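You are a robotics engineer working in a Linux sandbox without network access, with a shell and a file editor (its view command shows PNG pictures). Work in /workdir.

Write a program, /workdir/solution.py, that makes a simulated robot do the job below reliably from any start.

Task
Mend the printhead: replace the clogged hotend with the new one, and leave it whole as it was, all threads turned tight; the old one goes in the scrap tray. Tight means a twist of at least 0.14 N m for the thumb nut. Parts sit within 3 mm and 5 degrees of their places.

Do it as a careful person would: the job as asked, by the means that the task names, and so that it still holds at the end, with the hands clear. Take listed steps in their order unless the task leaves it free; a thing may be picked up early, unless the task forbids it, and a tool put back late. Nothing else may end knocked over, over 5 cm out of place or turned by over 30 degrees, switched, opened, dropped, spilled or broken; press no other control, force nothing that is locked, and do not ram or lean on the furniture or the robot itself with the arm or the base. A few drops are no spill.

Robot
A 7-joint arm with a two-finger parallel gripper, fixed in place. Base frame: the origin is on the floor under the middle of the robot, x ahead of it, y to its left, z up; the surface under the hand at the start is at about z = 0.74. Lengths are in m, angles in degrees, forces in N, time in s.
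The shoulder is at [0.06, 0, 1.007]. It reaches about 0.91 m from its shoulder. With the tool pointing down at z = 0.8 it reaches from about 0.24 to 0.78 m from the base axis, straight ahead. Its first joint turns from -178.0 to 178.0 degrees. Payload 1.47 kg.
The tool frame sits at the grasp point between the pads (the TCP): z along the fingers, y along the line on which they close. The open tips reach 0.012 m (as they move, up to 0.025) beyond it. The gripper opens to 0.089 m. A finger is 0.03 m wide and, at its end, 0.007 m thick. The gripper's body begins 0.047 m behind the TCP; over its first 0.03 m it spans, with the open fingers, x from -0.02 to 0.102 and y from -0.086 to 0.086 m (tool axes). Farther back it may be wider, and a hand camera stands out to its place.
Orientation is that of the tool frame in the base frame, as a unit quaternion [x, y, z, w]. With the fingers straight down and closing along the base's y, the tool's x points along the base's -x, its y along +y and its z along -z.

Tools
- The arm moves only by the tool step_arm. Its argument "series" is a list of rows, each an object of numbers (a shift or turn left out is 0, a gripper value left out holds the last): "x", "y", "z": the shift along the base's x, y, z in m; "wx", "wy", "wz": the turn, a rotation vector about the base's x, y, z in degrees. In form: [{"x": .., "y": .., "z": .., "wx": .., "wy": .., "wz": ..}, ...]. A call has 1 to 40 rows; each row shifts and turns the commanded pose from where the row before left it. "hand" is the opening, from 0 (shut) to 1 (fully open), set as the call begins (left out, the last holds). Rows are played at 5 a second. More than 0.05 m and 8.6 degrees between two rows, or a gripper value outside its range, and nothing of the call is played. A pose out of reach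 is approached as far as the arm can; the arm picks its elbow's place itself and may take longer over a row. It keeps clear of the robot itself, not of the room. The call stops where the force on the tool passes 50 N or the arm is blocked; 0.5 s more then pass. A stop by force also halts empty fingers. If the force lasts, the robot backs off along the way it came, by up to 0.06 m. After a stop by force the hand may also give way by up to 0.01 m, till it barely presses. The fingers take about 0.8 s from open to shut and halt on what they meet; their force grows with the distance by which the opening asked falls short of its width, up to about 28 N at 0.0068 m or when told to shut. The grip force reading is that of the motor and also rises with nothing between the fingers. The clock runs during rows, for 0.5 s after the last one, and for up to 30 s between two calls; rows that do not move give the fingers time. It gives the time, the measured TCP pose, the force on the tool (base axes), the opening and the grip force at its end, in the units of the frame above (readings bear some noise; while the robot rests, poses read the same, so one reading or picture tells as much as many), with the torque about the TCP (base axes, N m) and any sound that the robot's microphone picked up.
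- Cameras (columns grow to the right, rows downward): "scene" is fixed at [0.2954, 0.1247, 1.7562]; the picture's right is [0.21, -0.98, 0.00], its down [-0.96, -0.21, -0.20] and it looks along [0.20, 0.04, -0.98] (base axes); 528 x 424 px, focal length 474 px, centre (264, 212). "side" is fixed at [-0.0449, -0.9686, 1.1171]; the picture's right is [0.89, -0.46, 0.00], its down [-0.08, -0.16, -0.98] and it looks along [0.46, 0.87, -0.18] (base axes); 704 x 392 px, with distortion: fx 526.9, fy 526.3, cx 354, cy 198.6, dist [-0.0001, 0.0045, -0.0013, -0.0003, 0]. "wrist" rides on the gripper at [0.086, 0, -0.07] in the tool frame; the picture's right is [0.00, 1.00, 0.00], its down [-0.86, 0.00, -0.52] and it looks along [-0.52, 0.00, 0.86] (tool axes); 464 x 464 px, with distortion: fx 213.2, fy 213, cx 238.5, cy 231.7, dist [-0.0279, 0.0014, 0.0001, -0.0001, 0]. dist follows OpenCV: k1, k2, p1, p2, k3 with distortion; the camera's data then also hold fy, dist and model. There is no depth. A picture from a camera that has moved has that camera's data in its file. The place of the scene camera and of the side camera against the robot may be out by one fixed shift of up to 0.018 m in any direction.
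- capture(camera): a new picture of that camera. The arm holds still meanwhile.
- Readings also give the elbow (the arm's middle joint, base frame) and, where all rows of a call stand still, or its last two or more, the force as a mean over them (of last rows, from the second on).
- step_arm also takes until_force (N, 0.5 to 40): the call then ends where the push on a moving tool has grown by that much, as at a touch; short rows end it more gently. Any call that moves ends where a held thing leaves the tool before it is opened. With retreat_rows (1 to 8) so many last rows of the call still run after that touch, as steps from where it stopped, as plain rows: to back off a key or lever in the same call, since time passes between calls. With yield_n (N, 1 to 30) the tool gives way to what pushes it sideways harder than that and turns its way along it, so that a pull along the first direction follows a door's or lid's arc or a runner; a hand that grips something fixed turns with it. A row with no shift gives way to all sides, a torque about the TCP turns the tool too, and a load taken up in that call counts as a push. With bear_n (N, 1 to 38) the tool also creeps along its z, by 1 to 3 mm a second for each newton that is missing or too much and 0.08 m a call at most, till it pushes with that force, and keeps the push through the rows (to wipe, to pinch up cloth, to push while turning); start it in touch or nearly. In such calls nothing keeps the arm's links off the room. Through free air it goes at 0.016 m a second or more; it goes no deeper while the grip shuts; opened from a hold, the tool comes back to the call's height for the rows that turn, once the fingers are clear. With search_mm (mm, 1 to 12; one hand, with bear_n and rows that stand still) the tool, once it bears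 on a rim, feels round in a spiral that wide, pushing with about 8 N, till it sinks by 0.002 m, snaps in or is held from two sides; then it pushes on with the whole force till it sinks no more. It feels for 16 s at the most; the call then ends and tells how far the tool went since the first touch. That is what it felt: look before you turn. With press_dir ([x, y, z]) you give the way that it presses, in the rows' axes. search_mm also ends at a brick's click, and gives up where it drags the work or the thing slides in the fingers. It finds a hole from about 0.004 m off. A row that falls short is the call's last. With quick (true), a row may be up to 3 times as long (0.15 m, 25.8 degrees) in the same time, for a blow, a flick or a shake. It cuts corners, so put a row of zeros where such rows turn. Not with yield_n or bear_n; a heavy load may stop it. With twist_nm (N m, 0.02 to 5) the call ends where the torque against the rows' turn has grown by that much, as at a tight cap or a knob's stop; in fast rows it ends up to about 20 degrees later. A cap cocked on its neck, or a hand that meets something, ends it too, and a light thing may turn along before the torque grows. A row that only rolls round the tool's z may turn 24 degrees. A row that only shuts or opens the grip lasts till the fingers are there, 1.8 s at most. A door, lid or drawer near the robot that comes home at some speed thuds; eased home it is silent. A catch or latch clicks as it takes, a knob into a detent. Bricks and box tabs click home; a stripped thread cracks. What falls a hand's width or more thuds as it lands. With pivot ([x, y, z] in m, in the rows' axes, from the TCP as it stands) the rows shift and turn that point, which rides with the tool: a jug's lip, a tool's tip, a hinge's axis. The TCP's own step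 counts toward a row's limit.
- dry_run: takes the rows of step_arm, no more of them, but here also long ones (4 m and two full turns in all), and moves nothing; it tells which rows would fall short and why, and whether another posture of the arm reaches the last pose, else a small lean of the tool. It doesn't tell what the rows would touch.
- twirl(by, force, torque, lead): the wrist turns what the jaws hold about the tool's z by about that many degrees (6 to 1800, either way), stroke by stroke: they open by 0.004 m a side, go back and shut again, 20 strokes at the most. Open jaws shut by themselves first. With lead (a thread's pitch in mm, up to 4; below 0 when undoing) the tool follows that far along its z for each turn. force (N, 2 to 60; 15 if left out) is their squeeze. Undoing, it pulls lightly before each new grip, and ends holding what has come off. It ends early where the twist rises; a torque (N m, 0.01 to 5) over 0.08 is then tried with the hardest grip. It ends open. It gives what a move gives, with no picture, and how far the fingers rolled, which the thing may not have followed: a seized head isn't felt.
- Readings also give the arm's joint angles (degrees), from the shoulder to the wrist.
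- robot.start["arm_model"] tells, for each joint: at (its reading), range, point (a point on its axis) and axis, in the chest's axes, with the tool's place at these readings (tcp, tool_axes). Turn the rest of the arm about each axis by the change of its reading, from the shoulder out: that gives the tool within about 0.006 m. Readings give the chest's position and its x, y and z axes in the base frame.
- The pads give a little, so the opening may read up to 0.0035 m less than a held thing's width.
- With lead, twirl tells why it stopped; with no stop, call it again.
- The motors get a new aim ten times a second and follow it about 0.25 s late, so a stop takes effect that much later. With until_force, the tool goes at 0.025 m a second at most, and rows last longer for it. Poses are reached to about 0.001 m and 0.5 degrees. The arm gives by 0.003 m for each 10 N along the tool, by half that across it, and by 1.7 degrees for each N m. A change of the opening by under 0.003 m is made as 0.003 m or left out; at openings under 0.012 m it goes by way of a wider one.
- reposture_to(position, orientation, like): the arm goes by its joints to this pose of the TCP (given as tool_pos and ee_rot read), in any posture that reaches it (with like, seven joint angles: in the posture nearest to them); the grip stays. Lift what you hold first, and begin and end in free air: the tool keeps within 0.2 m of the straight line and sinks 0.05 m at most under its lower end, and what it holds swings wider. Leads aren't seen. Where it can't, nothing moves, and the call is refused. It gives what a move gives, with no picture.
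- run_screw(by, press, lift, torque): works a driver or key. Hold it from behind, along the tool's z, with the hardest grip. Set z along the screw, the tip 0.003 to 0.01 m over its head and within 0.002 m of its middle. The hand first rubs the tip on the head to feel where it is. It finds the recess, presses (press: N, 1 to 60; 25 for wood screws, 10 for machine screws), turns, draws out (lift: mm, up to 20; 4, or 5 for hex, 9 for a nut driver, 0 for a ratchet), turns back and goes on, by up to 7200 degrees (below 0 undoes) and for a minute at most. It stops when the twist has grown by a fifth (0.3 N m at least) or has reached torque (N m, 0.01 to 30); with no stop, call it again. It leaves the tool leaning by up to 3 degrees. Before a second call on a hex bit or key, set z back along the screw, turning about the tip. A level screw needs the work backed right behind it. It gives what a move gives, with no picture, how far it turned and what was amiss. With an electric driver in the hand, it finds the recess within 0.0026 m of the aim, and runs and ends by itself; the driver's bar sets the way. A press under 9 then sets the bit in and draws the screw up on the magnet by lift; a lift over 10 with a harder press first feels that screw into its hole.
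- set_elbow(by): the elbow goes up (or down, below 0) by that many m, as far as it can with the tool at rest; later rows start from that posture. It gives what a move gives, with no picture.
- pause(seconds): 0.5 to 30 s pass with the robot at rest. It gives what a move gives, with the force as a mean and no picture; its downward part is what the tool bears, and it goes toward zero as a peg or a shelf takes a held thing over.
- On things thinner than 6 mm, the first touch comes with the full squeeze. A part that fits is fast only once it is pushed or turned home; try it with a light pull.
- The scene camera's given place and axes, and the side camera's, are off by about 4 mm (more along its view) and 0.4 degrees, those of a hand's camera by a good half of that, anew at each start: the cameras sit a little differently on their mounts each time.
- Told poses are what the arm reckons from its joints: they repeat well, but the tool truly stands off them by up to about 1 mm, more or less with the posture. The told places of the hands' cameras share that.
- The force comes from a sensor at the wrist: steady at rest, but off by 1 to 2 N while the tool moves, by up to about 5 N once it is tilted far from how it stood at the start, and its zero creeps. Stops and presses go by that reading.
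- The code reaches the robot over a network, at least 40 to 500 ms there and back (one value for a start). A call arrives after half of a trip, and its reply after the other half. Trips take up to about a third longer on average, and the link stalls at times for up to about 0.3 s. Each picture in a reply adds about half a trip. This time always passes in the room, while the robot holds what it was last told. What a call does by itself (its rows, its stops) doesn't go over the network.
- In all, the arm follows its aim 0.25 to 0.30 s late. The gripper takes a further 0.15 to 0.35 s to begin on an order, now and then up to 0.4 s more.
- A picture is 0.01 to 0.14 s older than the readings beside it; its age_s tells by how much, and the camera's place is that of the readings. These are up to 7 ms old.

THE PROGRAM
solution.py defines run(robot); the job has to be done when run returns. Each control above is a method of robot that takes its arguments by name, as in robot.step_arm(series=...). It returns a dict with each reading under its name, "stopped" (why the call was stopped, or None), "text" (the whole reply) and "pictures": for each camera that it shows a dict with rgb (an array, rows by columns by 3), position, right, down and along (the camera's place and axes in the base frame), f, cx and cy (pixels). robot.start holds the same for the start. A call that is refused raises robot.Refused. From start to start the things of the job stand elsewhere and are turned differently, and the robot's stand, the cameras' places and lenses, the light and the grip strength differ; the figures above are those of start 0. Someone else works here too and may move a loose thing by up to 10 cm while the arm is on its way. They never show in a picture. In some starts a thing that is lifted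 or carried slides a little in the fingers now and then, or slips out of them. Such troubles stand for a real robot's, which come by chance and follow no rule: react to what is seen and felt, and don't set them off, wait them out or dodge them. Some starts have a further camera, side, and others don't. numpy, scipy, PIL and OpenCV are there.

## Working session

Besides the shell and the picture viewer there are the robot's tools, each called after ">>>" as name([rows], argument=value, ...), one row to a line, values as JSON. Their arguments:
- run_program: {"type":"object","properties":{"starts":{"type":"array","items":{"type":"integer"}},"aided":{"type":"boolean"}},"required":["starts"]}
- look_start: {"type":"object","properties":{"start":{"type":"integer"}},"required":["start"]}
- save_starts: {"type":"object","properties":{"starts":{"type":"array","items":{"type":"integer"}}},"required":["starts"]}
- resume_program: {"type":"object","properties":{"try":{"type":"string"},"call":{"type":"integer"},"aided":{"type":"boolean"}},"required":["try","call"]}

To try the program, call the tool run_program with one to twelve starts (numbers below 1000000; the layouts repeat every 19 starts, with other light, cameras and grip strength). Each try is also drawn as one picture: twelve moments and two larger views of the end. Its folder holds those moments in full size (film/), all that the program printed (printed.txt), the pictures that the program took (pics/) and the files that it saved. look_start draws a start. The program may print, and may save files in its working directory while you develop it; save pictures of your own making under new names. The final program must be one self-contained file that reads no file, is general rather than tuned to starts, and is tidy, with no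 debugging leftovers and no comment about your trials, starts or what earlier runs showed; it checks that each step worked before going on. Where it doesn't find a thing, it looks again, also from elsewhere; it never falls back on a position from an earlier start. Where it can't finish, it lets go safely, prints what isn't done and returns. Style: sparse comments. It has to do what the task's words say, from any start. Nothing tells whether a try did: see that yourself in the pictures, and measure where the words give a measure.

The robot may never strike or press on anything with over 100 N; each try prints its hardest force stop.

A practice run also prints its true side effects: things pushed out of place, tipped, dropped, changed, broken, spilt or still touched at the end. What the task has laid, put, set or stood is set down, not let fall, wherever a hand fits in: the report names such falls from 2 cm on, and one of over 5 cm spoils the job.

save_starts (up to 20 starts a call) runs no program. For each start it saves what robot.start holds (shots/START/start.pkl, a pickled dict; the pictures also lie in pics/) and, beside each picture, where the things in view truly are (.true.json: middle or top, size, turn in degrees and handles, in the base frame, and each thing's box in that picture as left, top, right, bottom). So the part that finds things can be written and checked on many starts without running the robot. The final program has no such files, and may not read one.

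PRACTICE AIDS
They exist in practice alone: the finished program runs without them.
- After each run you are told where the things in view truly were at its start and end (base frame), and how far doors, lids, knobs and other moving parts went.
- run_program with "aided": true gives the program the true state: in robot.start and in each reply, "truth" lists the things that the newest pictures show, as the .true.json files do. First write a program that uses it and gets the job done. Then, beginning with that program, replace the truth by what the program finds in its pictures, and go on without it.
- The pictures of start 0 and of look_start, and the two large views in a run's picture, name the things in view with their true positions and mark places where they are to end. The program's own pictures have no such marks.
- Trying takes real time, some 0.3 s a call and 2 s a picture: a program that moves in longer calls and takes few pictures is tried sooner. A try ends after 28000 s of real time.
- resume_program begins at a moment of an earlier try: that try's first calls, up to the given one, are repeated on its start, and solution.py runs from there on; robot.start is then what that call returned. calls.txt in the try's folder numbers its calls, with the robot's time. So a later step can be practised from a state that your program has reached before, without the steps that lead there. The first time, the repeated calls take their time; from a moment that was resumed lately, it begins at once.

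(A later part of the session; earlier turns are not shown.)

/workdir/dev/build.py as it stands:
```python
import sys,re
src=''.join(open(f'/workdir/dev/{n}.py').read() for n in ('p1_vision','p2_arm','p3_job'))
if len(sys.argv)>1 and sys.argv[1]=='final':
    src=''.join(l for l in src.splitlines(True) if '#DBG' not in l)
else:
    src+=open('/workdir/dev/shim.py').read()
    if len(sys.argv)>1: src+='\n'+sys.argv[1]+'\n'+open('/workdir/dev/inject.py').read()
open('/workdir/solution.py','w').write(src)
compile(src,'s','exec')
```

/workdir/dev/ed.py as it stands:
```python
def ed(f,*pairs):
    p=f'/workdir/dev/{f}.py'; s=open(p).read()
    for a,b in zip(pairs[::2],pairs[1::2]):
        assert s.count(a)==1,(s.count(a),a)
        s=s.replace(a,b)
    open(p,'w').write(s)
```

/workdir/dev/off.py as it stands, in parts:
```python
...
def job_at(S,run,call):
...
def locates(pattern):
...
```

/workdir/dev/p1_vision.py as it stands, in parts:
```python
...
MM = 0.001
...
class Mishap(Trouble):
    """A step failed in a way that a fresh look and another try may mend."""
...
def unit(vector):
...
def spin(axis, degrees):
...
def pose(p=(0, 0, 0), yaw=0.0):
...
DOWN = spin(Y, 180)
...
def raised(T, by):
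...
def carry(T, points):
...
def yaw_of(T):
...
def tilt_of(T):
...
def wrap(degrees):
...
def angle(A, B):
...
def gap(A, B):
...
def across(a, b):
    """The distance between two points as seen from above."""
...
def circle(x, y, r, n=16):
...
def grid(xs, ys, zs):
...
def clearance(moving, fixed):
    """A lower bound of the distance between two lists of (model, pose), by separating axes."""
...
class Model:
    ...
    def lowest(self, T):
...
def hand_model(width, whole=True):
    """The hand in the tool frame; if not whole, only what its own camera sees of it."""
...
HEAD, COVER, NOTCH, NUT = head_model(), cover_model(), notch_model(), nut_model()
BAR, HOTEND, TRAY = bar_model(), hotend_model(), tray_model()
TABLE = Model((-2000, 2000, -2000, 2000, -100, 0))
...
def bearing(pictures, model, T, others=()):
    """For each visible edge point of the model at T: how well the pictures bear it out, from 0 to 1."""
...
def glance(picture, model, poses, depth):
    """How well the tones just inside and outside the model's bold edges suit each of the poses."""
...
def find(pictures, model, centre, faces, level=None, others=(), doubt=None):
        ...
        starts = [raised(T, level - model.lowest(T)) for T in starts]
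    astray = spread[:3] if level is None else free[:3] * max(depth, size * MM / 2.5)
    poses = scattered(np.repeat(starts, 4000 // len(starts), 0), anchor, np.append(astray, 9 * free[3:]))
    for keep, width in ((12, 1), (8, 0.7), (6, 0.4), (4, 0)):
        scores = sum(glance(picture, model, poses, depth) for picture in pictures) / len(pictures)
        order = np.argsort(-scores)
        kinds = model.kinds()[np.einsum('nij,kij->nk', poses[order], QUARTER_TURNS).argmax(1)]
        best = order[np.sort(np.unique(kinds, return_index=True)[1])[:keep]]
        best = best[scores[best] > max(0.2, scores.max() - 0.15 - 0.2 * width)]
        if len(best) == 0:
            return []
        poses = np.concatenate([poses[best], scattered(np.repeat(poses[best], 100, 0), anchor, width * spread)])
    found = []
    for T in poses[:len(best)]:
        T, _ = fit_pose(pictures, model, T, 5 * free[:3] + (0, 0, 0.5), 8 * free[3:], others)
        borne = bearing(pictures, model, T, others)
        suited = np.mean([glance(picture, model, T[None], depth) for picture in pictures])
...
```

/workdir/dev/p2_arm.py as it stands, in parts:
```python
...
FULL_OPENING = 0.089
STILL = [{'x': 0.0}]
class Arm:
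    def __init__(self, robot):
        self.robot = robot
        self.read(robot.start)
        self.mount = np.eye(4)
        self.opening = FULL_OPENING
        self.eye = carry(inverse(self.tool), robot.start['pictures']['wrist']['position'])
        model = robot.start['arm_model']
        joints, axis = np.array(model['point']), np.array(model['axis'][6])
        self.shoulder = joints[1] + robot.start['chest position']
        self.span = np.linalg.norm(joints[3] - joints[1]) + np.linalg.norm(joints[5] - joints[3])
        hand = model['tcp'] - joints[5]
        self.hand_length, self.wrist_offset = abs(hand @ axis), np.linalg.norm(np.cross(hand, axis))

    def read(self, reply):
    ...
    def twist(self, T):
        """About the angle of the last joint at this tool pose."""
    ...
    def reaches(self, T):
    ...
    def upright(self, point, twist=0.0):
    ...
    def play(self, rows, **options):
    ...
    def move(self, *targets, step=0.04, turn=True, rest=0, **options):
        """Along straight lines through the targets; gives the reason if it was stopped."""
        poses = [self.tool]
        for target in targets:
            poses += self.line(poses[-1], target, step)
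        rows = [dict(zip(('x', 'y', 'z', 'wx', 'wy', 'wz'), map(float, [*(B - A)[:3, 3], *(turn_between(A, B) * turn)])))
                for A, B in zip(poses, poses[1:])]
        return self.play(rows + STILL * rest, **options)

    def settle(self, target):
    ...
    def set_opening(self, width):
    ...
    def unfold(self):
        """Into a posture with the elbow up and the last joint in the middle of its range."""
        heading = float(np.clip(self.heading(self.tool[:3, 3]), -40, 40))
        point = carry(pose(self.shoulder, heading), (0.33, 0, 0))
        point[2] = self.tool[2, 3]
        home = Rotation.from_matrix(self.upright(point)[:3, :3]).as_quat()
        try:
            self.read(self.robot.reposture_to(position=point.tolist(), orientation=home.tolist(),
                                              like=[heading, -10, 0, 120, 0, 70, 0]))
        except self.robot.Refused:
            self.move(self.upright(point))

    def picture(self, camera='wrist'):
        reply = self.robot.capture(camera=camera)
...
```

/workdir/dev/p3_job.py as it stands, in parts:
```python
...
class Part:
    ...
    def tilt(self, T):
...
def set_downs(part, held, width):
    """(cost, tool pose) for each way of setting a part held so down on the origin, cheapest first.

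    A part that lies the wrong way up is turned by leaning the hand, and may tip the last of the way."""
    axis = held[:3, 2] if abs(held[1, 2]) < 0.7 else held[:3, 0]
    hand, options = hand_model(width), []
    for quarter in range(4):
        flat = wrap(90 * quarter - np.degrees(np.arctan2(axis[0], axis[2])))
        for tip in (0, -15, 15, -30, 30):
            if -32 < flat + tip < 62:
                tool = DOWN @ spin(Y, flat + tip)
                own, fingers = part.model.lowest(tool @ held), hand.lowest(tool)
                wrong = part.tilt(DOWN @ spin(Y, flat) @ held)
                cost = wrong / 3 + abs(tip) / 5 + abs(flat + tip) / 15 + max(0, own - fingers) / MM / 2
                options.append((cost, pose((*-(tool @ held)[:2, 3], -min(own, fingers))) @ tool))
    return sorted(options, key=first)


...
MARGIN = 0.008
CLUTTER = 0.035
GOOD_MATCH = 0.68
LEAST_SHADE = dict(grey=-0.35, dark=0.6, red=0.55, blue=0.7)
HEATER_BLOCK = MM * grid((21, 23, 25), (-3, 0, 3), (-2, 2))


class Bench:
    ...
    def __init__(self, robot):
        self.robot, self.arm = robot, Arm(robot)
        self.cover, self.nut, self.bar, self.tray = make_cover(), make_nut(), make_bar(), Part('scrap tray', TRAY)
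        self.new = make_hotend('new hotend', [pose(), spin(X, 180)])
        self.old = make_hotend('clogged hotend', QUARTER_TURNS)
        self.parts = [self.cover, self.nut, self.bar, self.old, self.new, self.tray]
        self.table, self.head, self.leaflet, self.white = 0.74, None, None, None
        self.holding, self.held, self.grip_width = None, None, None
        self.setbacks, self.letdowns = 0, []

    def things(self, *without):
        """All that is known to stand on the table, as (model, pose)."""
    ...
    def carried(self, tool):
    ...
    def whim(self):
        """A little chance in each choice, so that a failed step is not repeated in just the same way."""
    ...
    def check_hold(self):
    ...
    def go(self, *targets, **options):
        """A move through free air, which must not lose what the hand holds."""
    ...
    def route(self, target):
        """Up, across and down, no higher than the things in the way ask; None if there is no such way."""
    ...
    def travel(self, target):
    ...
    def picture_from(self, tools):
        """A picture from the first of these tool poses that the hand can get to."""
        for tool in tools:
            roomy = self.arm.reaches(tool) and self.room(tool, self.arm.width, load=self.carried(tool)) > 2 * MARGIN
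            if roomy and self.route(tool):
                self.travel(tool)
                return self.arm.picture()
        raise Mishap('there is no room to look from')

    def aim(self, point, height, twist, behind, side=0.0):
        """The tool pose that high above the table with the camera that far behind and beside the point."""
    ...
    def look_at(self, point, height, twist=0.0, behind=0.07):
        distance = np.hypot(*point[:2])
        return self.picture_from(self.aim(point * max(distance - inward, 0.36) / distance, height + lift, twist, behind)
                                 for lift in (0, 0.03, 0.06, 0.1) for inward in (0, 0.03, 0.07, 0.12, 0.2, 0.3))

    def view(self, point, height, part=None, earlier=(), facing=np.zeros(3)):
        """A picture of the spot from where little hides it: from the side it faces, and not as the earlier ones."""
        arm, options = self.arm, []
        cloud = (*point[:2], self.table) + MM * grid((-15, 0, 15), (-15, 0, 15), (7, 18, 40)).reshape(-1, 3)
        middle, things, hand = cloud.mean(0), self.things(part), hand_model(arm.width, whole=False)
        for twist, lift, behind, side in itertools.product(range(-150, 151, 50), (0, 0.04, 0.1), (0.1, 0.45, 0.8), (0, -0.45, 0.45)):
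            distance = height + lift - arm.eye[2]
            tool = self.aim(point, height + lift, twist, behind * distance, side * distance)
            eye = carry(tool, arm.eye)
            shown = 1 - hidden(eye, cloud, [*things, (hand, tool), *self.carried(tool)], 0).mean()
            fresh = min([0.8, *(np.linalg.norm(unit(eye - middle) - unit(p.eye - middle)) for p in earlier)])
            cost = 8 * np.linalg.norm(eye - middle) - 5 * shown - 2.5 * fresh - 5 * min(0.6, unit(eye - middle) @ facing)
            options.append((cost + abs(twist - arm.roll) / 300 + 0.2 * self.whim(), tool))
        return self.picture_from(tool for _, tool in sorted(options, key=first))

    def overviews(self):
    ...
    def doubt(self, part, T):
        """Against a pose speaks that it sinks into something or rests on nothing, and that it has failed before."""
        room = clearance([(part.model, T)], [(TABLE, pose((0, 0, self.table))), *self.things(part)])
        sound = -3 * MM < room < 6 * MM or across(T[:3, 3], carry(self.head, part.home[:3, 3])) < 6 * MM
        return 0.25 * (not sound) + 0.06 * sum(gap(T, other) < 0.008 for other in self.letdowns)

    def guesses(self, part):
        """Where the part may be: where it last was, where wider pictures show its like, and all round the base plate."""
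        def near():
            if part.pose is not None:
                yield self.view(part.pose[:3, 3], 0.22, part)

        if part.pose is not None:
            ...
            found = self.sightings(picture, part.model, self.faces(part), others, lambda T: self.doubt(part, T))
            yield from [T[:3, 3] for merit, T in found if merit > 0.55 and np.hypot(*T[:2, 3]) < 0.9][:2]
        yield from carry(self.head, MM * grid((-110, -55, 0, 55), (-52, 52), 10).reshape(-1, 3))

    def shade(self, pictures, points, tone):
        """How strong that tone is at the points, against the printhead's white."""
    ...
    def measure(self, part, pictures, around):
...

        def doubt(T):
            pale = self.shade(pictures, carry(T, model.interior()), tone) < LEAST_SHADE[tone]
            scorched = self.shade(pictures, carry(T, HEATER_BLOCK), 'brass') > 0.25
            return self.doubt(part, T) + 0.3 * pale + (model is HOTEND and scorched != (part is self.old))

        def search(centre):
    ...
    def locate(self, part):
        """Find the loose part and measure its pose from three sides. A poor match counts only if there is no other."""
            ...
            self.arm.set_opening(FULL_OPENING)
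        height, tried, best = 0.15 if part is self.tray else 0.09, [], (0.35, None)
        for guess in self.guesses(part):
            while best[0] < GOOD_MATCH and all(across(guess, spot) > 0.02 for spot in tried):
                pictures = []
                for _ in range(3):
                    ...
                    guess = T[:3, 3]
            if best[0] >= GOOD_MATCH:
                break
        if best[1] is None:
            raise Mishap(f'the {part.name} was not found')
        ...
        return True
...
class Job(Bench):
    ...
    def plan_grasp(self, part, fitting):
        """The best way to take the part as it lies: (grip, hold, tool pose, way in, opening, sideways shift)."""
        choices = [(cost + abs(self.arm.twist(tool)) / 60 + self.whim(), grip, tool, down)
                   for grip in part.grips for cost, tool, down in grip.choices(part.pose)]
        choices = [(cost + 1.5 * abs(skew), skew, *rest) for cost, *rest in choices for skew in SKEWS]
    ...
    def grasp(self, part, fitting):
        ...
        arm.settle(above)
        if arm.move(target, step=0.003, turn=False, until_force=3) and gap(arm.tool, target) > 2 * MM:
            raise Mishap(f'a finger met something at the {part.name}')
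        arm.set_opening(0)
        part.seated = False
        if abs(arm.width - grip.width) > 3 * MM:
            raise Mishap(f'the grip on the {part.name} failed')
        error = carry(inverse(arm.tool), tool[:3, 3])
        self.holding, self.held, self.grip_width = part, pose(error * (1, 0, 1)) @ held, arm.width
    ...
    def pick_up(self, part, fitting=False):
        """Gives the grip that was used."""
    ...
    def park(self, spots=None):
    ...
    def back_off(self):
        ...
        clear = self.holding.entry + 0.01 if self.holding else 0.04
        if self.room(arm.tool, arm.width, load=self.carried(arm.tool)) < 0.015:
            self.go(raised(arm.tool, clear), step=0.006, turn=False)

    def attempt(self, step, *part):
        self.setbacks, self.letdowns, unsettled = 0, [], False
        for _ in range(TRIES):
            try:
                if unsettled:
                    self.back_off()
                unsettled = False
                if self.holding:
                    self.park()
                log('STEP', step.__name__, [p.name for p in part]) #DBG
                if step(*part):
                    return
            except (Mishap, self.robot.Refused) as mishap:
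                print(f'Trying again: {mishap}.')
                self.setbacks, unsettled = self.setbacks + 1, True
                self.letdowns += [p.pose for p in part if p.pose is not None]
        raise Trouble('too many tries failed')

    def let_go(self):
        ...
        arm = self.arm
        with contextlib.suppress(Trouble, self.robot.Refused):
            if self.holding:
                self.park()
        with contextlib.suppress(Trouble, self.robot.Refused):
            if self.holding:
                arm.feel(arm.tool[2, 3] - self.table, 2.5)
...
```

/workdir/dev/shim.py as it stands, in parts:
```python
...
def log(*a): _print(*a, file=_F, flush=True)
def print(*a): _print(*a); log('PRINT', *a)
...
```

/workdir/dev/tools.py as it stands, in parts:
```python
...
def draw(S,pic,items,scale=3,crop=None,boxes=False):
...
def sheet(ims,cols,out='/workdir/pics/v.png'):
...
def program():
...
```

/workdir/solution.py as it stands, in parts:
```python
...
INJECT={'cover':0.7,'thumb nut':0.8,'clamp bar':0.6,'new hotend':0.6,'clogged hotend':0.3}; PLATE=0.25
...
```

```bash
cd /workdir/dev && export OMP_NUM_THREADS=1 OPENBLAS_NUM_THREADS=1 && cat > t_nut.py <<'E'
from off import *
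S=program()
L=[(r,c,e) for r,c,e in locates('025_start2') if 'nut' in e['locate'] and e['found'] is not None]
ims=[]
for r,c,e in L:
    T=e['found']
    if S.across(T[:3,3],np.array([.613,.178,0]))<0.01 or T[1,3]<-0.6:
        J,part,pics,e=job_at(S,r,c); o=J.things(part)
        b=S.bearing(pics,S.NUT,T,o); su=[float(S.glance(p,S.NUT,T[None],2.5e-3)[0]) for p in pics]
        print(c,np.round(T[:3,3]*1e3),round(S.tilt_of(T)),len(b),round(b.mean(),2),np.round(su,2),J.doubt(part,T))
        if len(ims)<12 and (len(ims)<9 or T[1,3]<-0.6): ims+=[draw(S,p,[(S.NUT,T,o)],8,'auto') for p in pics]
sheet(ims,3)
E
python3 t_nut.py
```

```text
310 [613. 178. 744.] 0 203 0.69 [0.3  0.81 0.94] 0.0
316 [613. 177. 747.] 180 317 0.71 [0.44 0.67 0.57] 0.0
322 [613. 178. 747.] 180 240 0.75 [0.6  0.94 0.33] 0.0
402 [ 584. -703.  751.] 49 186 0.8 [0.88 0.86 0.87] 0.0
409 [613. 178. 747.] 180 263 0.74 [0.92 0.7  0.45] 0.0
415 [613. 177. 747.] 180 324 0.74 [0.54 0.53 0.74] 0.0
424 [617. 174. 747.] 180 306 0.33 [0.65 0.64 0.92] 0.0
430 [613. 178. 747.] 180 312 0.74 [0.49 0.78 0.93] 0.0
487 [ 585. -705.  749.] 49 186 0.76 [0.84 0.87 0.87] 0.0
494 [613. 178. 747.] 180 313 0.7 [0.86 0.4  0.96] 0.0
500 [613. 177. 747.] 180 322 0.79 [0.68 0.58 0.73] 0.0
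519 [613. 178. 747.] 180 323 0.83 [0.71 0.71 0.65] 0.0
538 [613. 177. 747.] 180 317 0.73 [0.59 0.46 0.56] 0.0
654 [ 581. -703.  752.] 50 186 0.82 [0.86 0.84 0.87] 0.0
661 [613. 177. 747.] 180 321 0.73 [0.33 0.77 0.6 ] 0.0
676 [613. 177. 747.] 180 317 0.8 [0.64 0.59 0.81] 0.0
747 [ 586. -707.  748.] 51 186 0.75 [0.87 0.84 0.85] 0.0
754 [614. 178. 747.] 180 318 0.71 [0.69 0.58 0.69] 0.0
769 [613. 177. 747.] 180 314 0.77 [0.41 0.81 0.68] 0.0
853 [ 637. -705.  747.] 0 219 0.56 [0.79 0.82 0.78] 0.0
925 [ 585. -703.  753.] 125 165 0.9 [0.86 0.85 0.82] 0.0
1009 [ 630. -702.  750.] 90 186 0.64 [0.79 0.77 0.75] 0.0
1016 [621. 173. 747.] 90 196 0.24 [0.77 0.88 0.64] 0.0
1031 [617. 169. 750.] 90 239 0.21 [0.17 0.75 0.51] 0.0
1085 [ 582. -702.  751.] 50 186 0.76 [0.87 0.89 0.85] 0.0
1092 [613. 186. 749.] 90 187 0.3 [0.42 0.29 0.73] 0.0
1158 [ 589. -704.  753.] 122 186 0.77 [0.87 0.87 0.88] 0.0
```

View /workdir/pics/v.png

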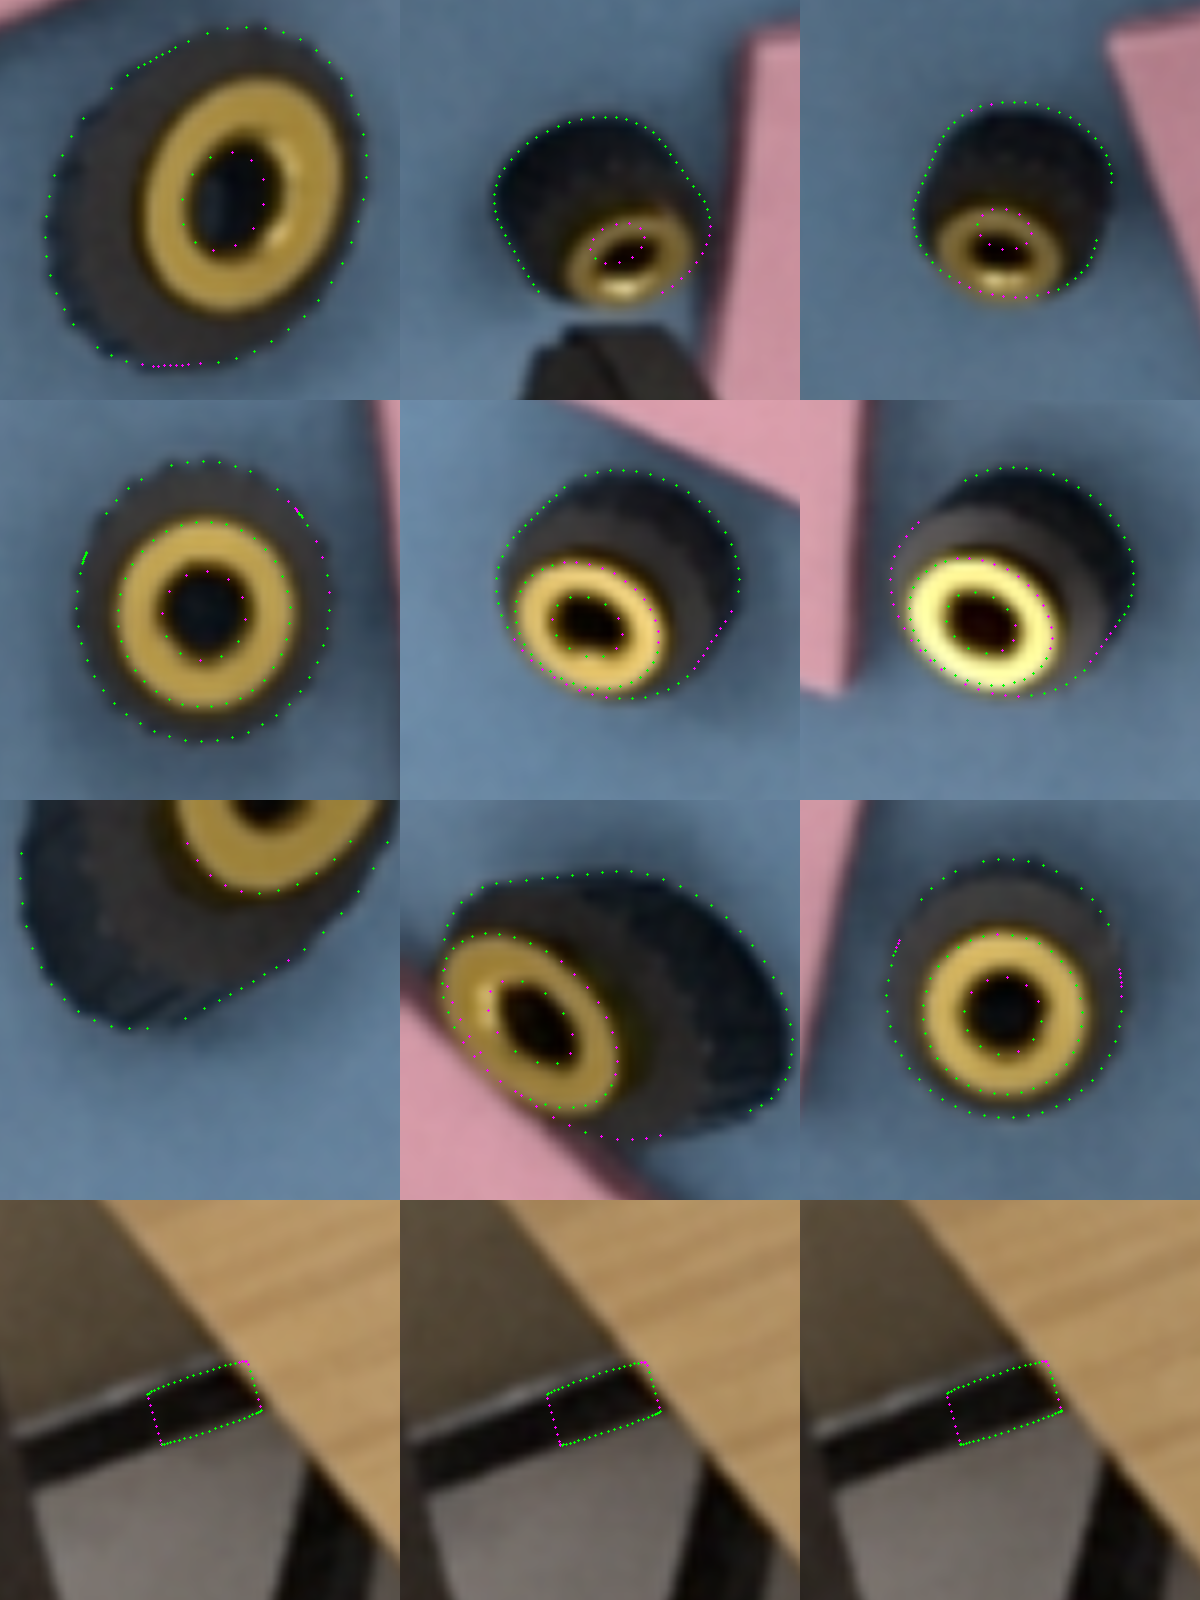

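```bash
cd /workdir/dev && export OMP_NUM_THREADS=1 OPENBLAS_NUM_THREADS=1 && cp p1_vision.py p1_v25.bak && cp p2_arm.py p2_v25.bak && cp p3_job.py p3_v25.bak && cat > e1.py <<'E'
from ed import ed
ed('p2_arm',
"""        self.opening = FULL_OPENING
        self.eye""","""        self.opening = FULL_OPENING
        self.cramped = False
        self.eye""",
"""        return self.play(rows + STILL * rest, **options)
""","""        stopped = self.play(rows + STILL * rest, **options)
        log('    miss', stopped is not None, round(gap(self.tool, poses[-1]) * 1e3, 1), round(angle(self.tool, poses[-1]), 1)) #DBG
        if not stopped and (gap(self.tool, poses[-1]) > 7 * MM or angle(self.tool, poses[-1]) > 6):
            self.cramped = True
            raise Mishap('the arm fell short of a pose')
        return stopped
""",
"""        except self.robot.Refused:
            self.move(self.upright(point))
""","""        except self.robot.Refused:
            self.move(self.upright(point))
        self.cramped = False
""")
ed('p3_job',
# set_downs: only tips that fall the right way
"""    hand, options = hand_model(width), []
    for quarter in range(4):
        flat = wrap(90 * quarter - np.degrees(np.arctan2(axis[0], axis[2])))
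        for tip in (0, -15, 15, -30, 30):
            if -32 < flat + tip < 62:
""","""    hand, options = hand_model(width), []

    def rise(lean):
        T = DOWN @ spin(Y, lean) @ held
        return T[2, 3] - part.model.lowest(T)

    for quarter in range(4):
        flat = wrap(90 * quarter - np.degrees(np.arctan2(axis[0], axis[2])))
        for tip in (0, -15, 15, -30, 30):
            if -32 < flat + tip < 62 and rise(flat + 1.5 * tip) >= rise(flat + tip):
""",
"""CLUTTER = 0.035
GOOD_MATCH = 0.68
""","""CLUTTER = 0.035
FARTHEST = 0.86
GOOD_MATCH, FAIR_MATCH, POOR_MATCH = 0.68, 0.62, 0.48
""",
"""HEATER_BLOCK = MM * grid((21, 23, 25), (-3, 0, 3), (-2, 2))
""","""HEATER_BLOCK = MM * grid((21, 23, 25), (-3, 0, 3), (-2, 2))
NUT_TOP = MM * np.column_stack([circle(0, 0, 5), np.full(16, 7)])
""",
"""        self.setbacks, self.letdowns = 0, []

    def things""","""        self.setbacks, self.letdowns, self.misgrips = 0, [], []

    def things""",
"""        \"\"\"A picture from the first of these tool poses that the hand can get to.\"\"\"""",
"""        \"\"\"A picture from the first of these tool poses that the hand can get to, or None.\"\"\"""",
"""                return self.arm.picture()
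        raise Mishap('there is no room to look from')
""","""                return self.arm.picture()
""",
"""        return self.picture_from(self.aim(point * max(distance - inward, 0.36) / distance, height + lift, twist, behind)
                                 for lift in (0, 0.03, 0.06, 0.1) for inward in (0, 0.03, 0.07, 0.12, 0.2, 0.3))
""","""        picture = self.picture_from(
            self.aim(point * max(distance - inward, 0.36) / distance, height + lift, share * twist, behind)
            for share in (1, 0.5) for lift in (0, 0.03, 0.06, 0.1) for inward in (0, 0.03, 0.07, 0.12, 0.2, 0.3))
        if picture is None:
            raise Mishap('there is no room to look from')
        return picture
""",
"""        return self.picture_from(tool for _, tool in sorted(options, key=first))
""","""        return self.picture_from(tool for _, tool in sorted(options, key=first)) or self.look_at(point, height)
""",
"""        \"\"\"Against a pose speaks that it sinks into something or rests on nothing, and that it has failed before.\"\"\"
        room = clearance([(part.model, T)], [(TABLE, pose((0, 0, self.table))), *self.things(part)])
        sound = -3 * MM < room < 6 * MM or across(T[:3, 3], carry(self.head, part.home[:3, 3])) < 6 * MM
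        return 0.25 * (not sound) + 0.06 * sum(gap(T, other) < 0.008 for other in self.letdowns)
""","""        \"\"\"Against a pose: it sinks into something, rests on nothing, is out of reach, or has failed before.\"\"\"
        room = clearance([(part.model, T)], [(TABLE, pose((0, 0, self.table))), *self.things(part)])
        sound = -3 * MM < room < 6 * MM or across(T[:3, 3], carry(self.head, part.home[:3, 3])) < 6 * MM
        remote = not 0.24 < np.hypot(*T[:2, 3]) < FARTHEST + 0.1 * (part is self.tray)
        return 0.25 * (not sound) + remote + min(0.12, 0.06 * sum(gap(T, U) < 0.008 for U in self.letdowns))
""",
"""if merit > 0.55 and np.hypot(*T[:2, 3]) < 0.9][:2]""","""if merit > 0.55][:2]""",
"""            scorched = self.shade(pictures, carry(T, HEATER_BLOCK), 'brass') > 0.25
            return self.doubt(part, T) + 0.3 * pale + (model is HOTEND and scorched != (part is self.old))
""","""            mistaken = model is HOTEND and brassy(T, HEATER_BLOCK) != (part is self.old)
            upturned = model is NUT and tilt_of(T) < 30 and brassy(T, NUT_TOP)
            return self.doubt(part, T) + 0.3 * pale + mistaken + upturned
""",
"""        def doubt(T):
            pale""","""        def brassy(T, points):
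            return self.shade(pictures, carry(T, points), 'brass') > 0.25

        def doubt(T):
            pale""",
"""        height, tried, best = 0.15 if part is self.tray else 0.09, [], (0.35, None)
        for guess in self.guesses(part):
            while best[0] < GOOD_MATCH and all(across(guess, spot) > 0.02 for spot in tried):
""","""        height, tried, best = 0.15 if part is self.tray else 0.09, [], (POOR_MATCH, None)

        def found():
            return best[0] >= (GOOD_MATCH if len(tried) < 3 else FAIR_MATCH)

        for guess in self.guesses(part):
            while not found() and all(across(guess, spot) > 0.02 for spot in tried):
""",
"""            if best[0] >= GOOD_MATCH:
                break
""","""            if found():
                break
""",
"""        choices = [(cost + abs(self.arm.twist(tool)) / 60 + self.whim(), grip, tool, down)
""","""        def failures(tool):
            return sum(gap(tool, T) < 0.02 and abs(tool[:3, 1] @ T[:3, 1]) > 0.7 for T in self.misgrips)

        choices = [(cost + abs(self.arm.twist(tool)) / 60 + 3 * failures(tool) + self.whim(), grip, tool, down)
""",
"""        if arm.move(target, step=0.003, turn=False, until_force=3) and gap(arm.tool, target) > 2 * MM:
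            raise Mishap(f'a finger met something at the {part.name}')
        arm.set_opening(0)
        part.seated = False
        if abs(arm.width - grip.width) > 3 * MM:
            raise Mishap(f'the grip on the {part.name} failed')
""","""        self.misgrips.append(tool)
        if arm.move(target, step=0.003, turn=False, until_force=3) and gap(arm.tool, target) > 2 * MM:
            raise Mishap(f'a finger met something at the {part.name}')
        arm.set_opening(0)
        part.seated = False
        if abs(arm.width - grip.width) > 3 * MM:
            raise Mishap(f'the grip on the {part.name} failed')
        self.misgrips.pop()
""",
"""        if self.room(arm.tool, arm.width, load=self.carried(arm.tool)) < 0.015:
            self.go(raised(arm.tool, clear), step=0.006, turn=False)

    def attempt(self, step, *part):
        self.setbacks, self.letdowns, unsettled = 0, [], False
""","""        if self.room(arm.tool, arm.width, load=self.carried(arm.tool)) < 0.015:
            self.go(raised(arm.tool, clear), step=0.006, turn=False)
        if arm.cramped:
            self.straighten()

    def straighten(self):
        \"\"\"Out of a posture in which a joint is at its limit: draw the hand in and up, and unfold the arm.\"\"\"
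        arm, target = self.arm, self.arm.tool.copy()
        target[:3, 3] = [*0.45 * unit(target[:2, 3]), self.table + 0.25]
        with contextlib.suppress(Mishap):
            self.travel(target)
        if arm.tool[2, 3] < self.table + 0.12:
            arm.read(self.robot.set_elbow(by=0.1))
            self.go(raised(arm.tool, 0.1), step=0.02, turn=False)
        arm.unfold()
        self.check_hold()

    def attempt(self, step, *part):
        self.setbacks, self.letdowns, self.misgrips, unsettled = 0, [], [], False
""",
"""        with contextlib.suppress(Trouble, self.robot.Refused):
            if self.holding:
                self.park()
""","""        with contextlib.suppress(Trouble, self.robot.Refused):
            self.back_off()
            if self.holding:
                self.park()
""")
ed('p1_vision',"""scores.max() - 0.15 - 0.2 * width""","""scores.max() - 0.22 - 0.13 * width""")
E
python3 e1.py && python3 lm.py nut 025_start2 025_start5 025_start0 2>&1 | head -40
```

```text
5_start2 263 thumb nut 0.85 1.6 0 0 1 6
5_start2 289 thumb nut 0.49 None 63 None None 20
5_start2 295 thumb nut 0.52 None 90 None None 20
5_start2 301 thumb nut 0.53 146.9 67 180 129 21
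5_start2 310 thumb nut 0.76 1.7 180 180 54 19
5_start2 316 thumb nut 0.65 1.7 180 180 2 20
5_start2 322 thumb nut 0.68 1.8 180 180 91 19
5_start2 338 thumb nut 0.0 None False 180 504 17
5_start2 345 thumb nut 0.0 None False 180 586 17
5_start2 351 thumb nut 0.34 656.5 46 180 626 20
5_start2 359 thumb nut 0.0 None False 180 420 17
5_start2 368 thumb nut 0.0 None False 180 521 17
5_start2 374 thumb nut 0.45 145.8 101 180 200 21
5_start2 380 thumb nut 0.5 221.7 68 180 148 21
5_start2 386 thumb nut 0.45 185.4 8 180 171 22
5_start2 392 thumb nut 0.59 140.2 68 180 145 21
5_start2 402 thumb nut 0.0 None False 180 886 17
5_start2 409 thumb nut 0.71 1.7 180 180 118 21
5_start2 415 thumb nut 0.67 1.8 180 180 2 19
5_start2 424 thumb nut 0.54 5.9 180 180 61 20
5_start2 430 thumb nut 0.74 1.2 180 180 67 20
5_start2 444 thumb nut 0.33 None 116 None None 22
5_start2 452 thumb nut 0.0 None False None None 18
5_start2 459 thumb nut 0.0 None False 180 442 17
5_start2 465 thumb nut 0.0 None False 180 543 18
5_start2 473 thumb nut 0.0 None False 180 484 18
5_start2 487 thumb nut 0.0 None False 180 885 18
5_start2 494 thumb nut 0.73 1.7 180 180 118 20
5_start2 500 thumb nut 0.72 1.8 180 180 2 21
5_start2 519 thumb nut 0.76 1.7 180 180 2 6
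5_start2 538 thumb nut 0.63 1.9 180 180 2 20
5_start2 546 thumb nut 0.0 None False 180 464 18
5_start2 552 thumb nut 0.0 None False 180 388 19
5_start2 559 thumb nut 0.3 522.8 49 180 519 20
5_start2 565 thumb nut 0.5 150.3 55 180 200 21
5_start2 571 thumb nut 0.55 110.7 50 180 143 20
5_start2 577 thumb nut 0.52 158.0 69 180 109 22
5_start2 583 thumb nut 0.5 105.7 90 180 157 21
5_start2 591 thumb nut 0.0 None False 180 553 20
5_start2 606 thumb nut 0.4 150.8 0 180 123 20
```

```bash
cd /workdir/dev && export OMP_NUM_THREADS=1 OPENBLAS_NUM_THREADS=1 && cp inject.py inject_old.py && cat > inject.py <<'E'

# ---- fault injection (dev only)
_pick_up, _attempt = Job.pick_up, Job.attempt
def _rng(self):
    if not hasattr(self, '_r'):
        self._r = np.random.default_rng(int(self.robot.start['pictures']['scene']['rgb'][::7, ::7].sum()))
        self._count = {}
    return self._r
def _flip(self, part):
    self.locate(part)
    if part.tilt(part.pose) < 5: return True
    self.pick_up(part); self.park()
    return False
def _att(self, step, *part):
    rng = _rng(self)
    if step.__name__ == 'put_on' and rng.uniform() < FLIP.get(part[0].name, 0):
        p = part[0]; orig = p.alike
        p.alike = [t @ spin(X, 180) for t in orig] if p is self.nut else [spin(X, 180), spin(Y, 180)]
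        log('INJECT flip', p.name)
        try: _attempt(self, lambda q: _flip(self, q), p)
        finally: p.alike = orig
        log('INJECT flipped', p.name)
    return _attempt(self, step, *part)
Job.attempt = _att
def _inject(self, part, fitting=False):
    grip = _pick_up(self, part, fitting)
    rng, arm = _rng(self), self.arm
    key = part.name, self.new.seated
    if key in self._count: return grip
    self._count[key] = 1
    if rng.uniform() > INJECT.get(part.name, 0): return grip
    mode = rng.choice(['drop', 'plate'], p=[1 - PLATE, PLATE]) if part is not self.cover else 'drop'
    if mode == 'plate':
        u, v = rng.uniform(-110, 60), rng.choice([-1, 1]) * rng.uniform(54, 60)
        point = carry(self.head, (u * MM, v * MM, 0.068))
        tool = min((pose(point, yaw_of(self.head) + y) @ DOWN for y in (90, 270)), key=lambda T: abs(arm.twist(T)))
    else:
        for _ in range(50):
            u, v = rng.uniform(-130, 130), rng.uniform(-130, 60)
            point = carry(self.head, (u * MM, v * MM, 0.16))
            tool = arm.upright(point, rng.uniform(-100, 100)) @ spin(Y, rng.uniform(0, 55)) @ spin(X, rng.uniform(-25, 25))
            if arm.reaches(tool) and self.route(tool): break
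        while self.room(raised(tool, -0.01), 0.089, load=self.carried(raised(tool, -0.01))) > 0.03 and tool[2, 3] > self.table + 0.08:
            tool = raised(tool, -0.01)
    self.travel(tool)
    log('INJECT', part.name, mode, round(u), round(v))
    self.holding, part.pose = None, arm.tool @ self.held
    arm.set_opening(min(arm.width + 0.02, 0.089) if mode == 'drop' else arm.width + 0.012)
    raise Mishap(f'INJECTED {part.name}')
Job.pick_up = _inject
E
python3 build.py "INJECT={}; PLATE=0.25; FLIP={'thumb nut':1,'cover':0.5}"
```

```text
(no output)
```

>>> run_program(starts=[0,1,2,3,5,7], aided=true)

```text
start 0: the program ran to its end; ended at 1453 s after 513 calls; force stops 0; side effects: none; picture: runs/026_start0/film.png
truly, at the start (base frame, m): new hotend middle [0.481, 0.26, 0.748], turned 40.0 degrees; head cover middle [0.59, 0.126, 0.792], turned -90.0 degrees; clogged hotend middle [0.59, 0.115, 0.778], turned -90.0 degrees; scrap tray top [0.62, -0.15, 0.744], turned 90.0 degrees; scrap tray middle [0.62, -0.15, 0.751], turned -90.0 degrees; leaflet middle [0.789, 0.255, 0.873], turned -87.0 degrees; small pad middle [0.58, 0.39, 0.742], turned -90.0 degrees
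truly, at the end (base frame, m): new hotend middle [0.59, 0.115, 0.778], turned -90.0 degrees; head cover middle [0.59, 0.126, 0.792], turned -90.0 degrees; clogged hotend middle [0.617, -0.137, 0.752], turned 105.0 degrees; scrap tray top [0.62, -0.15, 0.744], turned 90.0 degrees; leaflet middle [0.789, 0.255, 0.873], turned -87.0 degrees; small pad middle [0.58, 0.39, 0.742], turned -90.0 degrees; scrap tray middle [0.62, -0.15, 0.751], turned -90.0 degrees
Trying again: the arm fell short of a pose.
Trying again: the arm fell short of a pose.
The printhead is mended.

start 1: the program ran to its end; ended at 1556 s after 465 calls; force stops 0; side effects: none; picture: runs/026_start1/film.png
truly, at the start (base frame, m): new hotend middle [0.631, 0.273, 0.748], turned 84.0 degrees; head cover middle [0.59, 0.026, 0.792], turned -90.0 degrees; clogged hotend middle [0.59, 0.015, 0.778], turned -90.0 degrees; scrap tray top [0.62, -0.25, 0.744], turned 90.0 degrees; small pad middle [0.58, 0.29, 0.742], turned -90.0 degrees
truly, at the end (base frame, m): new hotend middle [0.59, 0.015, 0.778], turned -90.0 degrees; head cover middle [0.59, 0.026, 0.792], turned -90.0 degrees; clogged hotend middle [0.623, -0.259, 0.752], turned -70.0 degrees; scrap tray top [0.62, -0.25, 0.744], turned 90.0 degrees; leaflet middle [0.785, 0.151, 0.873], turned -86.0 degrees; small pad middle [0.58, 0.293, 0.742], turned -89.0 degrees; scrap tray middle [0.62, -0.25, 0.751], turned -90.0 degrees
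Trying again: the arm fell short of a pose.
Trying again: the arm fell short of a pose.
Trying again: the arm fell short of a pose.
The printhead is mended.

start 2: the program ran to its end; ended at 5649 s after 1922 calls; force stops 0; side effects: none; picture: runs/026_start2/film.png
truly, at the start (base frame, m): new hotend middle [0.762, 0.105, 0.748], turned 133.0 degrees; head cover middle [0.64, -0.024, 0.792], turned -90.0 degrees; clogged hotend middle [0.64, -0.035, 0.778], turned -90.0 degrees; scrap tray top [0.67, -0.3, 0.744], turned 90.0 degrees; small pad middle [0.63, 0.24, 0.742], turned -90.0 degrees
truly, at the end (base frame, m): new hotend middle [0.64, -0.035, 0.778], turned -90.0 degrees; head cover middle [0.64, -0.024, 0.792], turned -90.0 degrees; clogged hotend middle [0.673, -0.31, 0.752], turned -72.0 degrees; scrap tray top [0.67, -0.3, 0.744], turned 90.0 degrees; small pad middle [0.63, 0.24, 0.742], turned -90.0 degrees
Trying again: the arm fell short of a pose.
Trying again: the arm fell short of a pose.
Trying again: the arm fell short of a pose.
Trying again: the arm fell short of a pose.
Trying again: the arm fell short of a pose.
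Trying again: the arm fell short of a pose.
Trying again: the arm fell short of a pose.
Trying again: the arm fell short of a pose.
Trying again: the arm fell short of a pose.
Trying again: the arm fell short of a pose.
Trying again: the arm fell short of a pose.
Trying again: the arm fell short of a pose.
Trying again: the arm fell short of a pose.
Trying again: the arm fell short of a pose.
Trying again: the arm fell short of a pose.
Trying again: the arm fell short of a pose.
Trying again: the arm fell short of a pose.
Stopped, as too many tries failed. Not done: press on the cover.

start 3: the program ran to its end; ended at 4415 s after 1432 calls; force stops 0; side effects: none; picture: runs/026_start3/film.png
truly, at the start (base frame, m): new hotend middle [0.641, 0.361, 0.748], turned 176.0 degrees; head cover middle [0.64, 0.176, 0.792], turned -90.0 degrees; clogged hotend middle [0.64, 0.165, 0.778], turned -90.0 degrees; scrap tray top [0.67, -0.1, 0.744], turned 90.0 degrees
truly, at the end (base frame, m): new hotend middle [0.64, 0.165, 0.778], turned -91.0 degrees; head cover middle [0.64, 0.176, 0.792], turned -90.0 degrees; clogged hotend middle [0.669, -0.089, 0.752], turned 111.0 degrees; scrap tray top [0.67, -0.1, 0.744], turned 90.0 degrees
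Trying again: the new hotend does not go in.
Trying again: the arm fell short of a pose.
Trying again: the arm fell short of a pose.
Trying again: the arm fell short of a pose.
Trying again: the arm fell short of a pose.
Trying again: the arm fell short of a pose.
Trying again: the arm fell short of a pose.
Trying again: the arm fell short of a pose.
Trying again: the arm fell short of a pose.
Trying again: the arm fell short of a pose.
Trying again: the arm fell short of a pose.
Trying again: the arm fell short of a pose.
Trying again: the arm fell short of a pose.
Trying again: the arm fell short of a pose.
Trying again: the arm fell short of a pose.
Trying again: the arm fell short of a pose.
Trying again: the arm fell short of a pose.
Stopped, as too many tries failed. Not done: press on the cover.

start 5: the program ran to its end; ended at 2350 s after 806 calls; force stops 0; side effects: none; picture: runs/026_start5/film.png
truly, at the start (base frame, m): new hotend middle [0.714, 0.245, 0.748], turned 35.0 degrees; head cover middle [0.64, 0.076, 0.792], turned -90.0 degrees; clogged hotend middle [0.64, 0.065, 0.778], turned -90.0 degrees; scrap tray top [0.67, -0.2, 0.744], turned 90.0 degrees
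truly, at the end (base frame, m): new hotend middle [0.64, 0.065, 0.778], turned -90.0 degrees; head cover middle [0.64, 0.076, 0.792], turned -90.0 degrees; clogged hotend middle [0.669, -0.191, 0.752], turned 103.0 degrees; scrap tray top [0.67, -0.2, 0.744], turned 90.0 degrees; leaflet middle [0.899, 0.023, 0.873], turned -77.0 degrees; small pad middle [0.63, 0.34, 0.742], turned -90.0 degrees; scrap tray middle [0.67, -0.2, 0.751], turned -90.0 degrees
Trying again: the arm fell short of a pose.
Trying again: the arm fell short of a pose.
The printhead is mended.

start 7: the program ran to its end; ended at 8417 s after 1926 calls; force stops 0; side effects: none; picture: runs/026_start7/film.png
truly, at the start (base frame, m): new hotend middle [0.495, 0.355, 0.748], turned -161.0 degrees; head cover middle [0.59, 0.226, 0.792], turned -90.0 degrees; clogged hotend middle [0.59, 0.215, 0.778], turned -90.0 degrees; scrap tray top [0.62, -0.05, 0.744], turned 90.0 degrees; scrap tray middle [0.62, -0.05, 0.751], turned -90.0 degrees; leaflet middle [0.824, 0.123, 0.873], turned -96.0 degrees
truly, at the end (base frame, m): new hotend middle [0.59, 0.215, 0.778], turned -90.0 degrees; clamp bar middle [0.589, 0.226, 0.79], turned -90.0 degrees; thumb nut middle [0.535, 0.203, 0.751], turned -131.0 degrees; head cover middle [0.395, 0.227, 0.761], turned -56.0 degrees; clogged hotend middle [0.618, -0.06, 0.755], turned -95.0 degrees; scrap tray top [0.62, -0.05, 0.744], turned 90.0 degrees; scrap tray middle [0.62, -0.05, 0.751], turned -90.0 degrees
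Trying again: the clogged hotend slipped out of the fingers.
Trying again: the thumb nut slipped out of the fingers.
Trying again: the arm fell short of a pose.
Trying again: the arm fell short of a pose.
Trying again: there is no room to grip the thumb nut.
Trying again: the arm fell short of a pose.
Trying again: the arm fell short of a pose.
Trying again: the arm fell short of a pose.
Trying again: the thumb nut is no longer where it was.
Trying again: the arm fell short of a pose.
Trying again: the arm fell short of a pose.
Trying again: the grip on the thumb nut failed.
Trying again: the arm fell short of a pose.
Trying again: the arm fell short of a pose.
Trying again: a finger met something at the thumb nut.
Trying again: the arm fell short of a pose.
Stopped, as too many tries failed. Not done: tighten the thumb nut; press on the cover.
```

```bash
cd /workdir/dev; for s in 0 1 2 3 5 7; do echo "=== $s"; grep -B3 "fell short" ../runs/026_start$s/log.txt | grep -vE "^--|PRINT" | sed 's/  */ /g; s/F \[[^]]*\]//' | cut -c1-150 | head -12; done; cat ../runs/026_start*/log.txt | awk '/ miss False/{print int($3), int($4)}' | sort -n | uniq -c | head -40
```

```text
=== 0
 play 5 {}
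 1163.0 [590.4 125.9 843.5] yaw -179.7 lean 0.2  w 0.0601 j [16, 22, -2, 109, 1, 49, 12] 
 miss False 7.0 0.0
 play 5 {}
 1354.9 [588.9 126.5 843.3] yaw -179.9 lean 0.3  w 0.0601 j [43, 26, -32, 109, 17, 50, 2] 
 miss False 7.2 0.2
=== 1
 play 5 {}
 552.8 [586. 33.3 847.1] yaw -179.3 lean 0.3  w 0.0281 j [-26, 22, 33, 113, -16, 49, 14] 
 miss False 7.5 0.7
 play 23 {}
 1049.5 [ 471.8 -104.4 829.2] yaw 110.0 lean 0.3  w 0.0888 j [36, 85, -97, 110, -97, -95, 176] 
 miss False 24.9 93.0
 play 5 {}
 1053.4 [ 467.7 -105.9 878.7] yaw 110.4 lean 0.7  w 0.0888 j [36, 78, -100, 109, -104, -95, 176] 
 miss False 79.9 0.0
=== 2
 play 13 {}
 85.8 [ 697.1 -293.2 936.2] yaw -155.3 lean 0.4  w 0.0887 j [-18, 66, -33, 22, 30, 95, -55] 
 miss False 349.5 28.2
 play 22 {}
 1997.2 [418.9 147.4 829.6] yaw -96.5 lean 0.3  w 0.0887 j [-33, 86, 98, 120, 98, -95, -175] 
 miss False 9.3 32.3
 play 5 {}
 2001.4 [415.4 149.2 878.8] yaw -97.0 lean 0.6  w 0.0887 j [-33, 78, 102, 118, 105, -95, -175] 
 miss False 79.9 0.5
 play 5 {}
 2212.6 [639.6 -24.9 843.9] yaw -179.5 lean 0.4  w 0.06 j [-22, 30, 23, 99, -14, 53, 6] 
 miss False 7.4 0.4
=== 3
 play 5 {}
 1627.0 [641.5 175.6 843.6] yaw -178.9 lean 0.7  w 0.0601 j [153, -55, -115, 87, -52, 72, 44] 
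 miss False 7.9 0.6
 play 24 {}
 1774.2 [556.7 479.5 966.7] yaw 68.4 lean 0.2  w 0.0887 j [48, 60, -19, 26, 16, 95, 152] 
 miss False 639.5 56.6
 play 24 {}
 1913.9 [558. 480.1 965.4] yaw 68.2 lean 0.2  w 0.0887 j [47, 62, -12, 23, 11, 96, 154] 
 miss False 640.4 56.4
 play 34 {}
 2042.5 [564.4 488.7 928.3] yaw -141.5 lean 0.0  w 0.0887 j [43, 63, 4, 27, -4, 90, 6] 
 miss False 652.4 153.3
=== 5
 play 5 {}
 1627.4 [639.4 76. 843.4] yaw -179.9 lean 0.3  w 0.0599 j [-125, -48, 118, 96, 47, 65, -20] 
 miss False 7.6 0.0
 play 5 {}
 1864.9 [639.3 75.8 842.5] yaw 180.0 lean 0.2  w 0.0599 j [13, 29, -6, 98, 4, 52, 5] 
 miss False 8.9 0.4
=== 7
 play 32 {}
 1389.6 [562.9 351.4 919.4] yaw 60.7 lean 0.3  w 0.0889 j [175, -44, -122, 82, -38, 75, 175] 
 miss False 101.9 4.5
 play 16 {}
 1839.2 [ 612.7 -360.5 858.6] yaw 36.2 lean 0.3  w 0.0889 j [-175, -76, 93, 66, 76, 93, 82] 
 miss False 61.5 3.3
 play 36 {}
 2472.7 [167.7 74.7 988.6] yaw 114.3 lean 0.3  w 0.0889 j [27, -78, 4, 161, 4, 97, 94] 
 miss False 420.5 131.1
 play 37 {}
 3047.1 [162.4 86.6 989. ] yaw 118.7 lean 0.3  w 0.0889 j [42, -77, -1, 161, -1, 96, 103] 
 miss False 433.5 135.5
   2596 0 0
    837 1 0
      1 1 3
     21 2 0
      1 2 3
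      1 2 6
      1 3 0
      1 4 2
     28 6 0
     11 7 0
     12 8 0
      1 9 32
      1 24 93
      1 38 18
      1 40 12
      1 61 3
      1 76 0
      2 79 0
      1 88 0
      1 90 0
      1 99 0
      1 101 4
      2 103 0
      1 130 0
      1 134 0
      1 265 0
      1 275 75
      1 283 0
      1 285 0
      1 286 0
      1 291 0
      1 298 24
      2 299 0
      2 301 0
      1 308 0
      3 309 0
      1 311 0
      1 314 0
      1 315 0
      1 322 58
```

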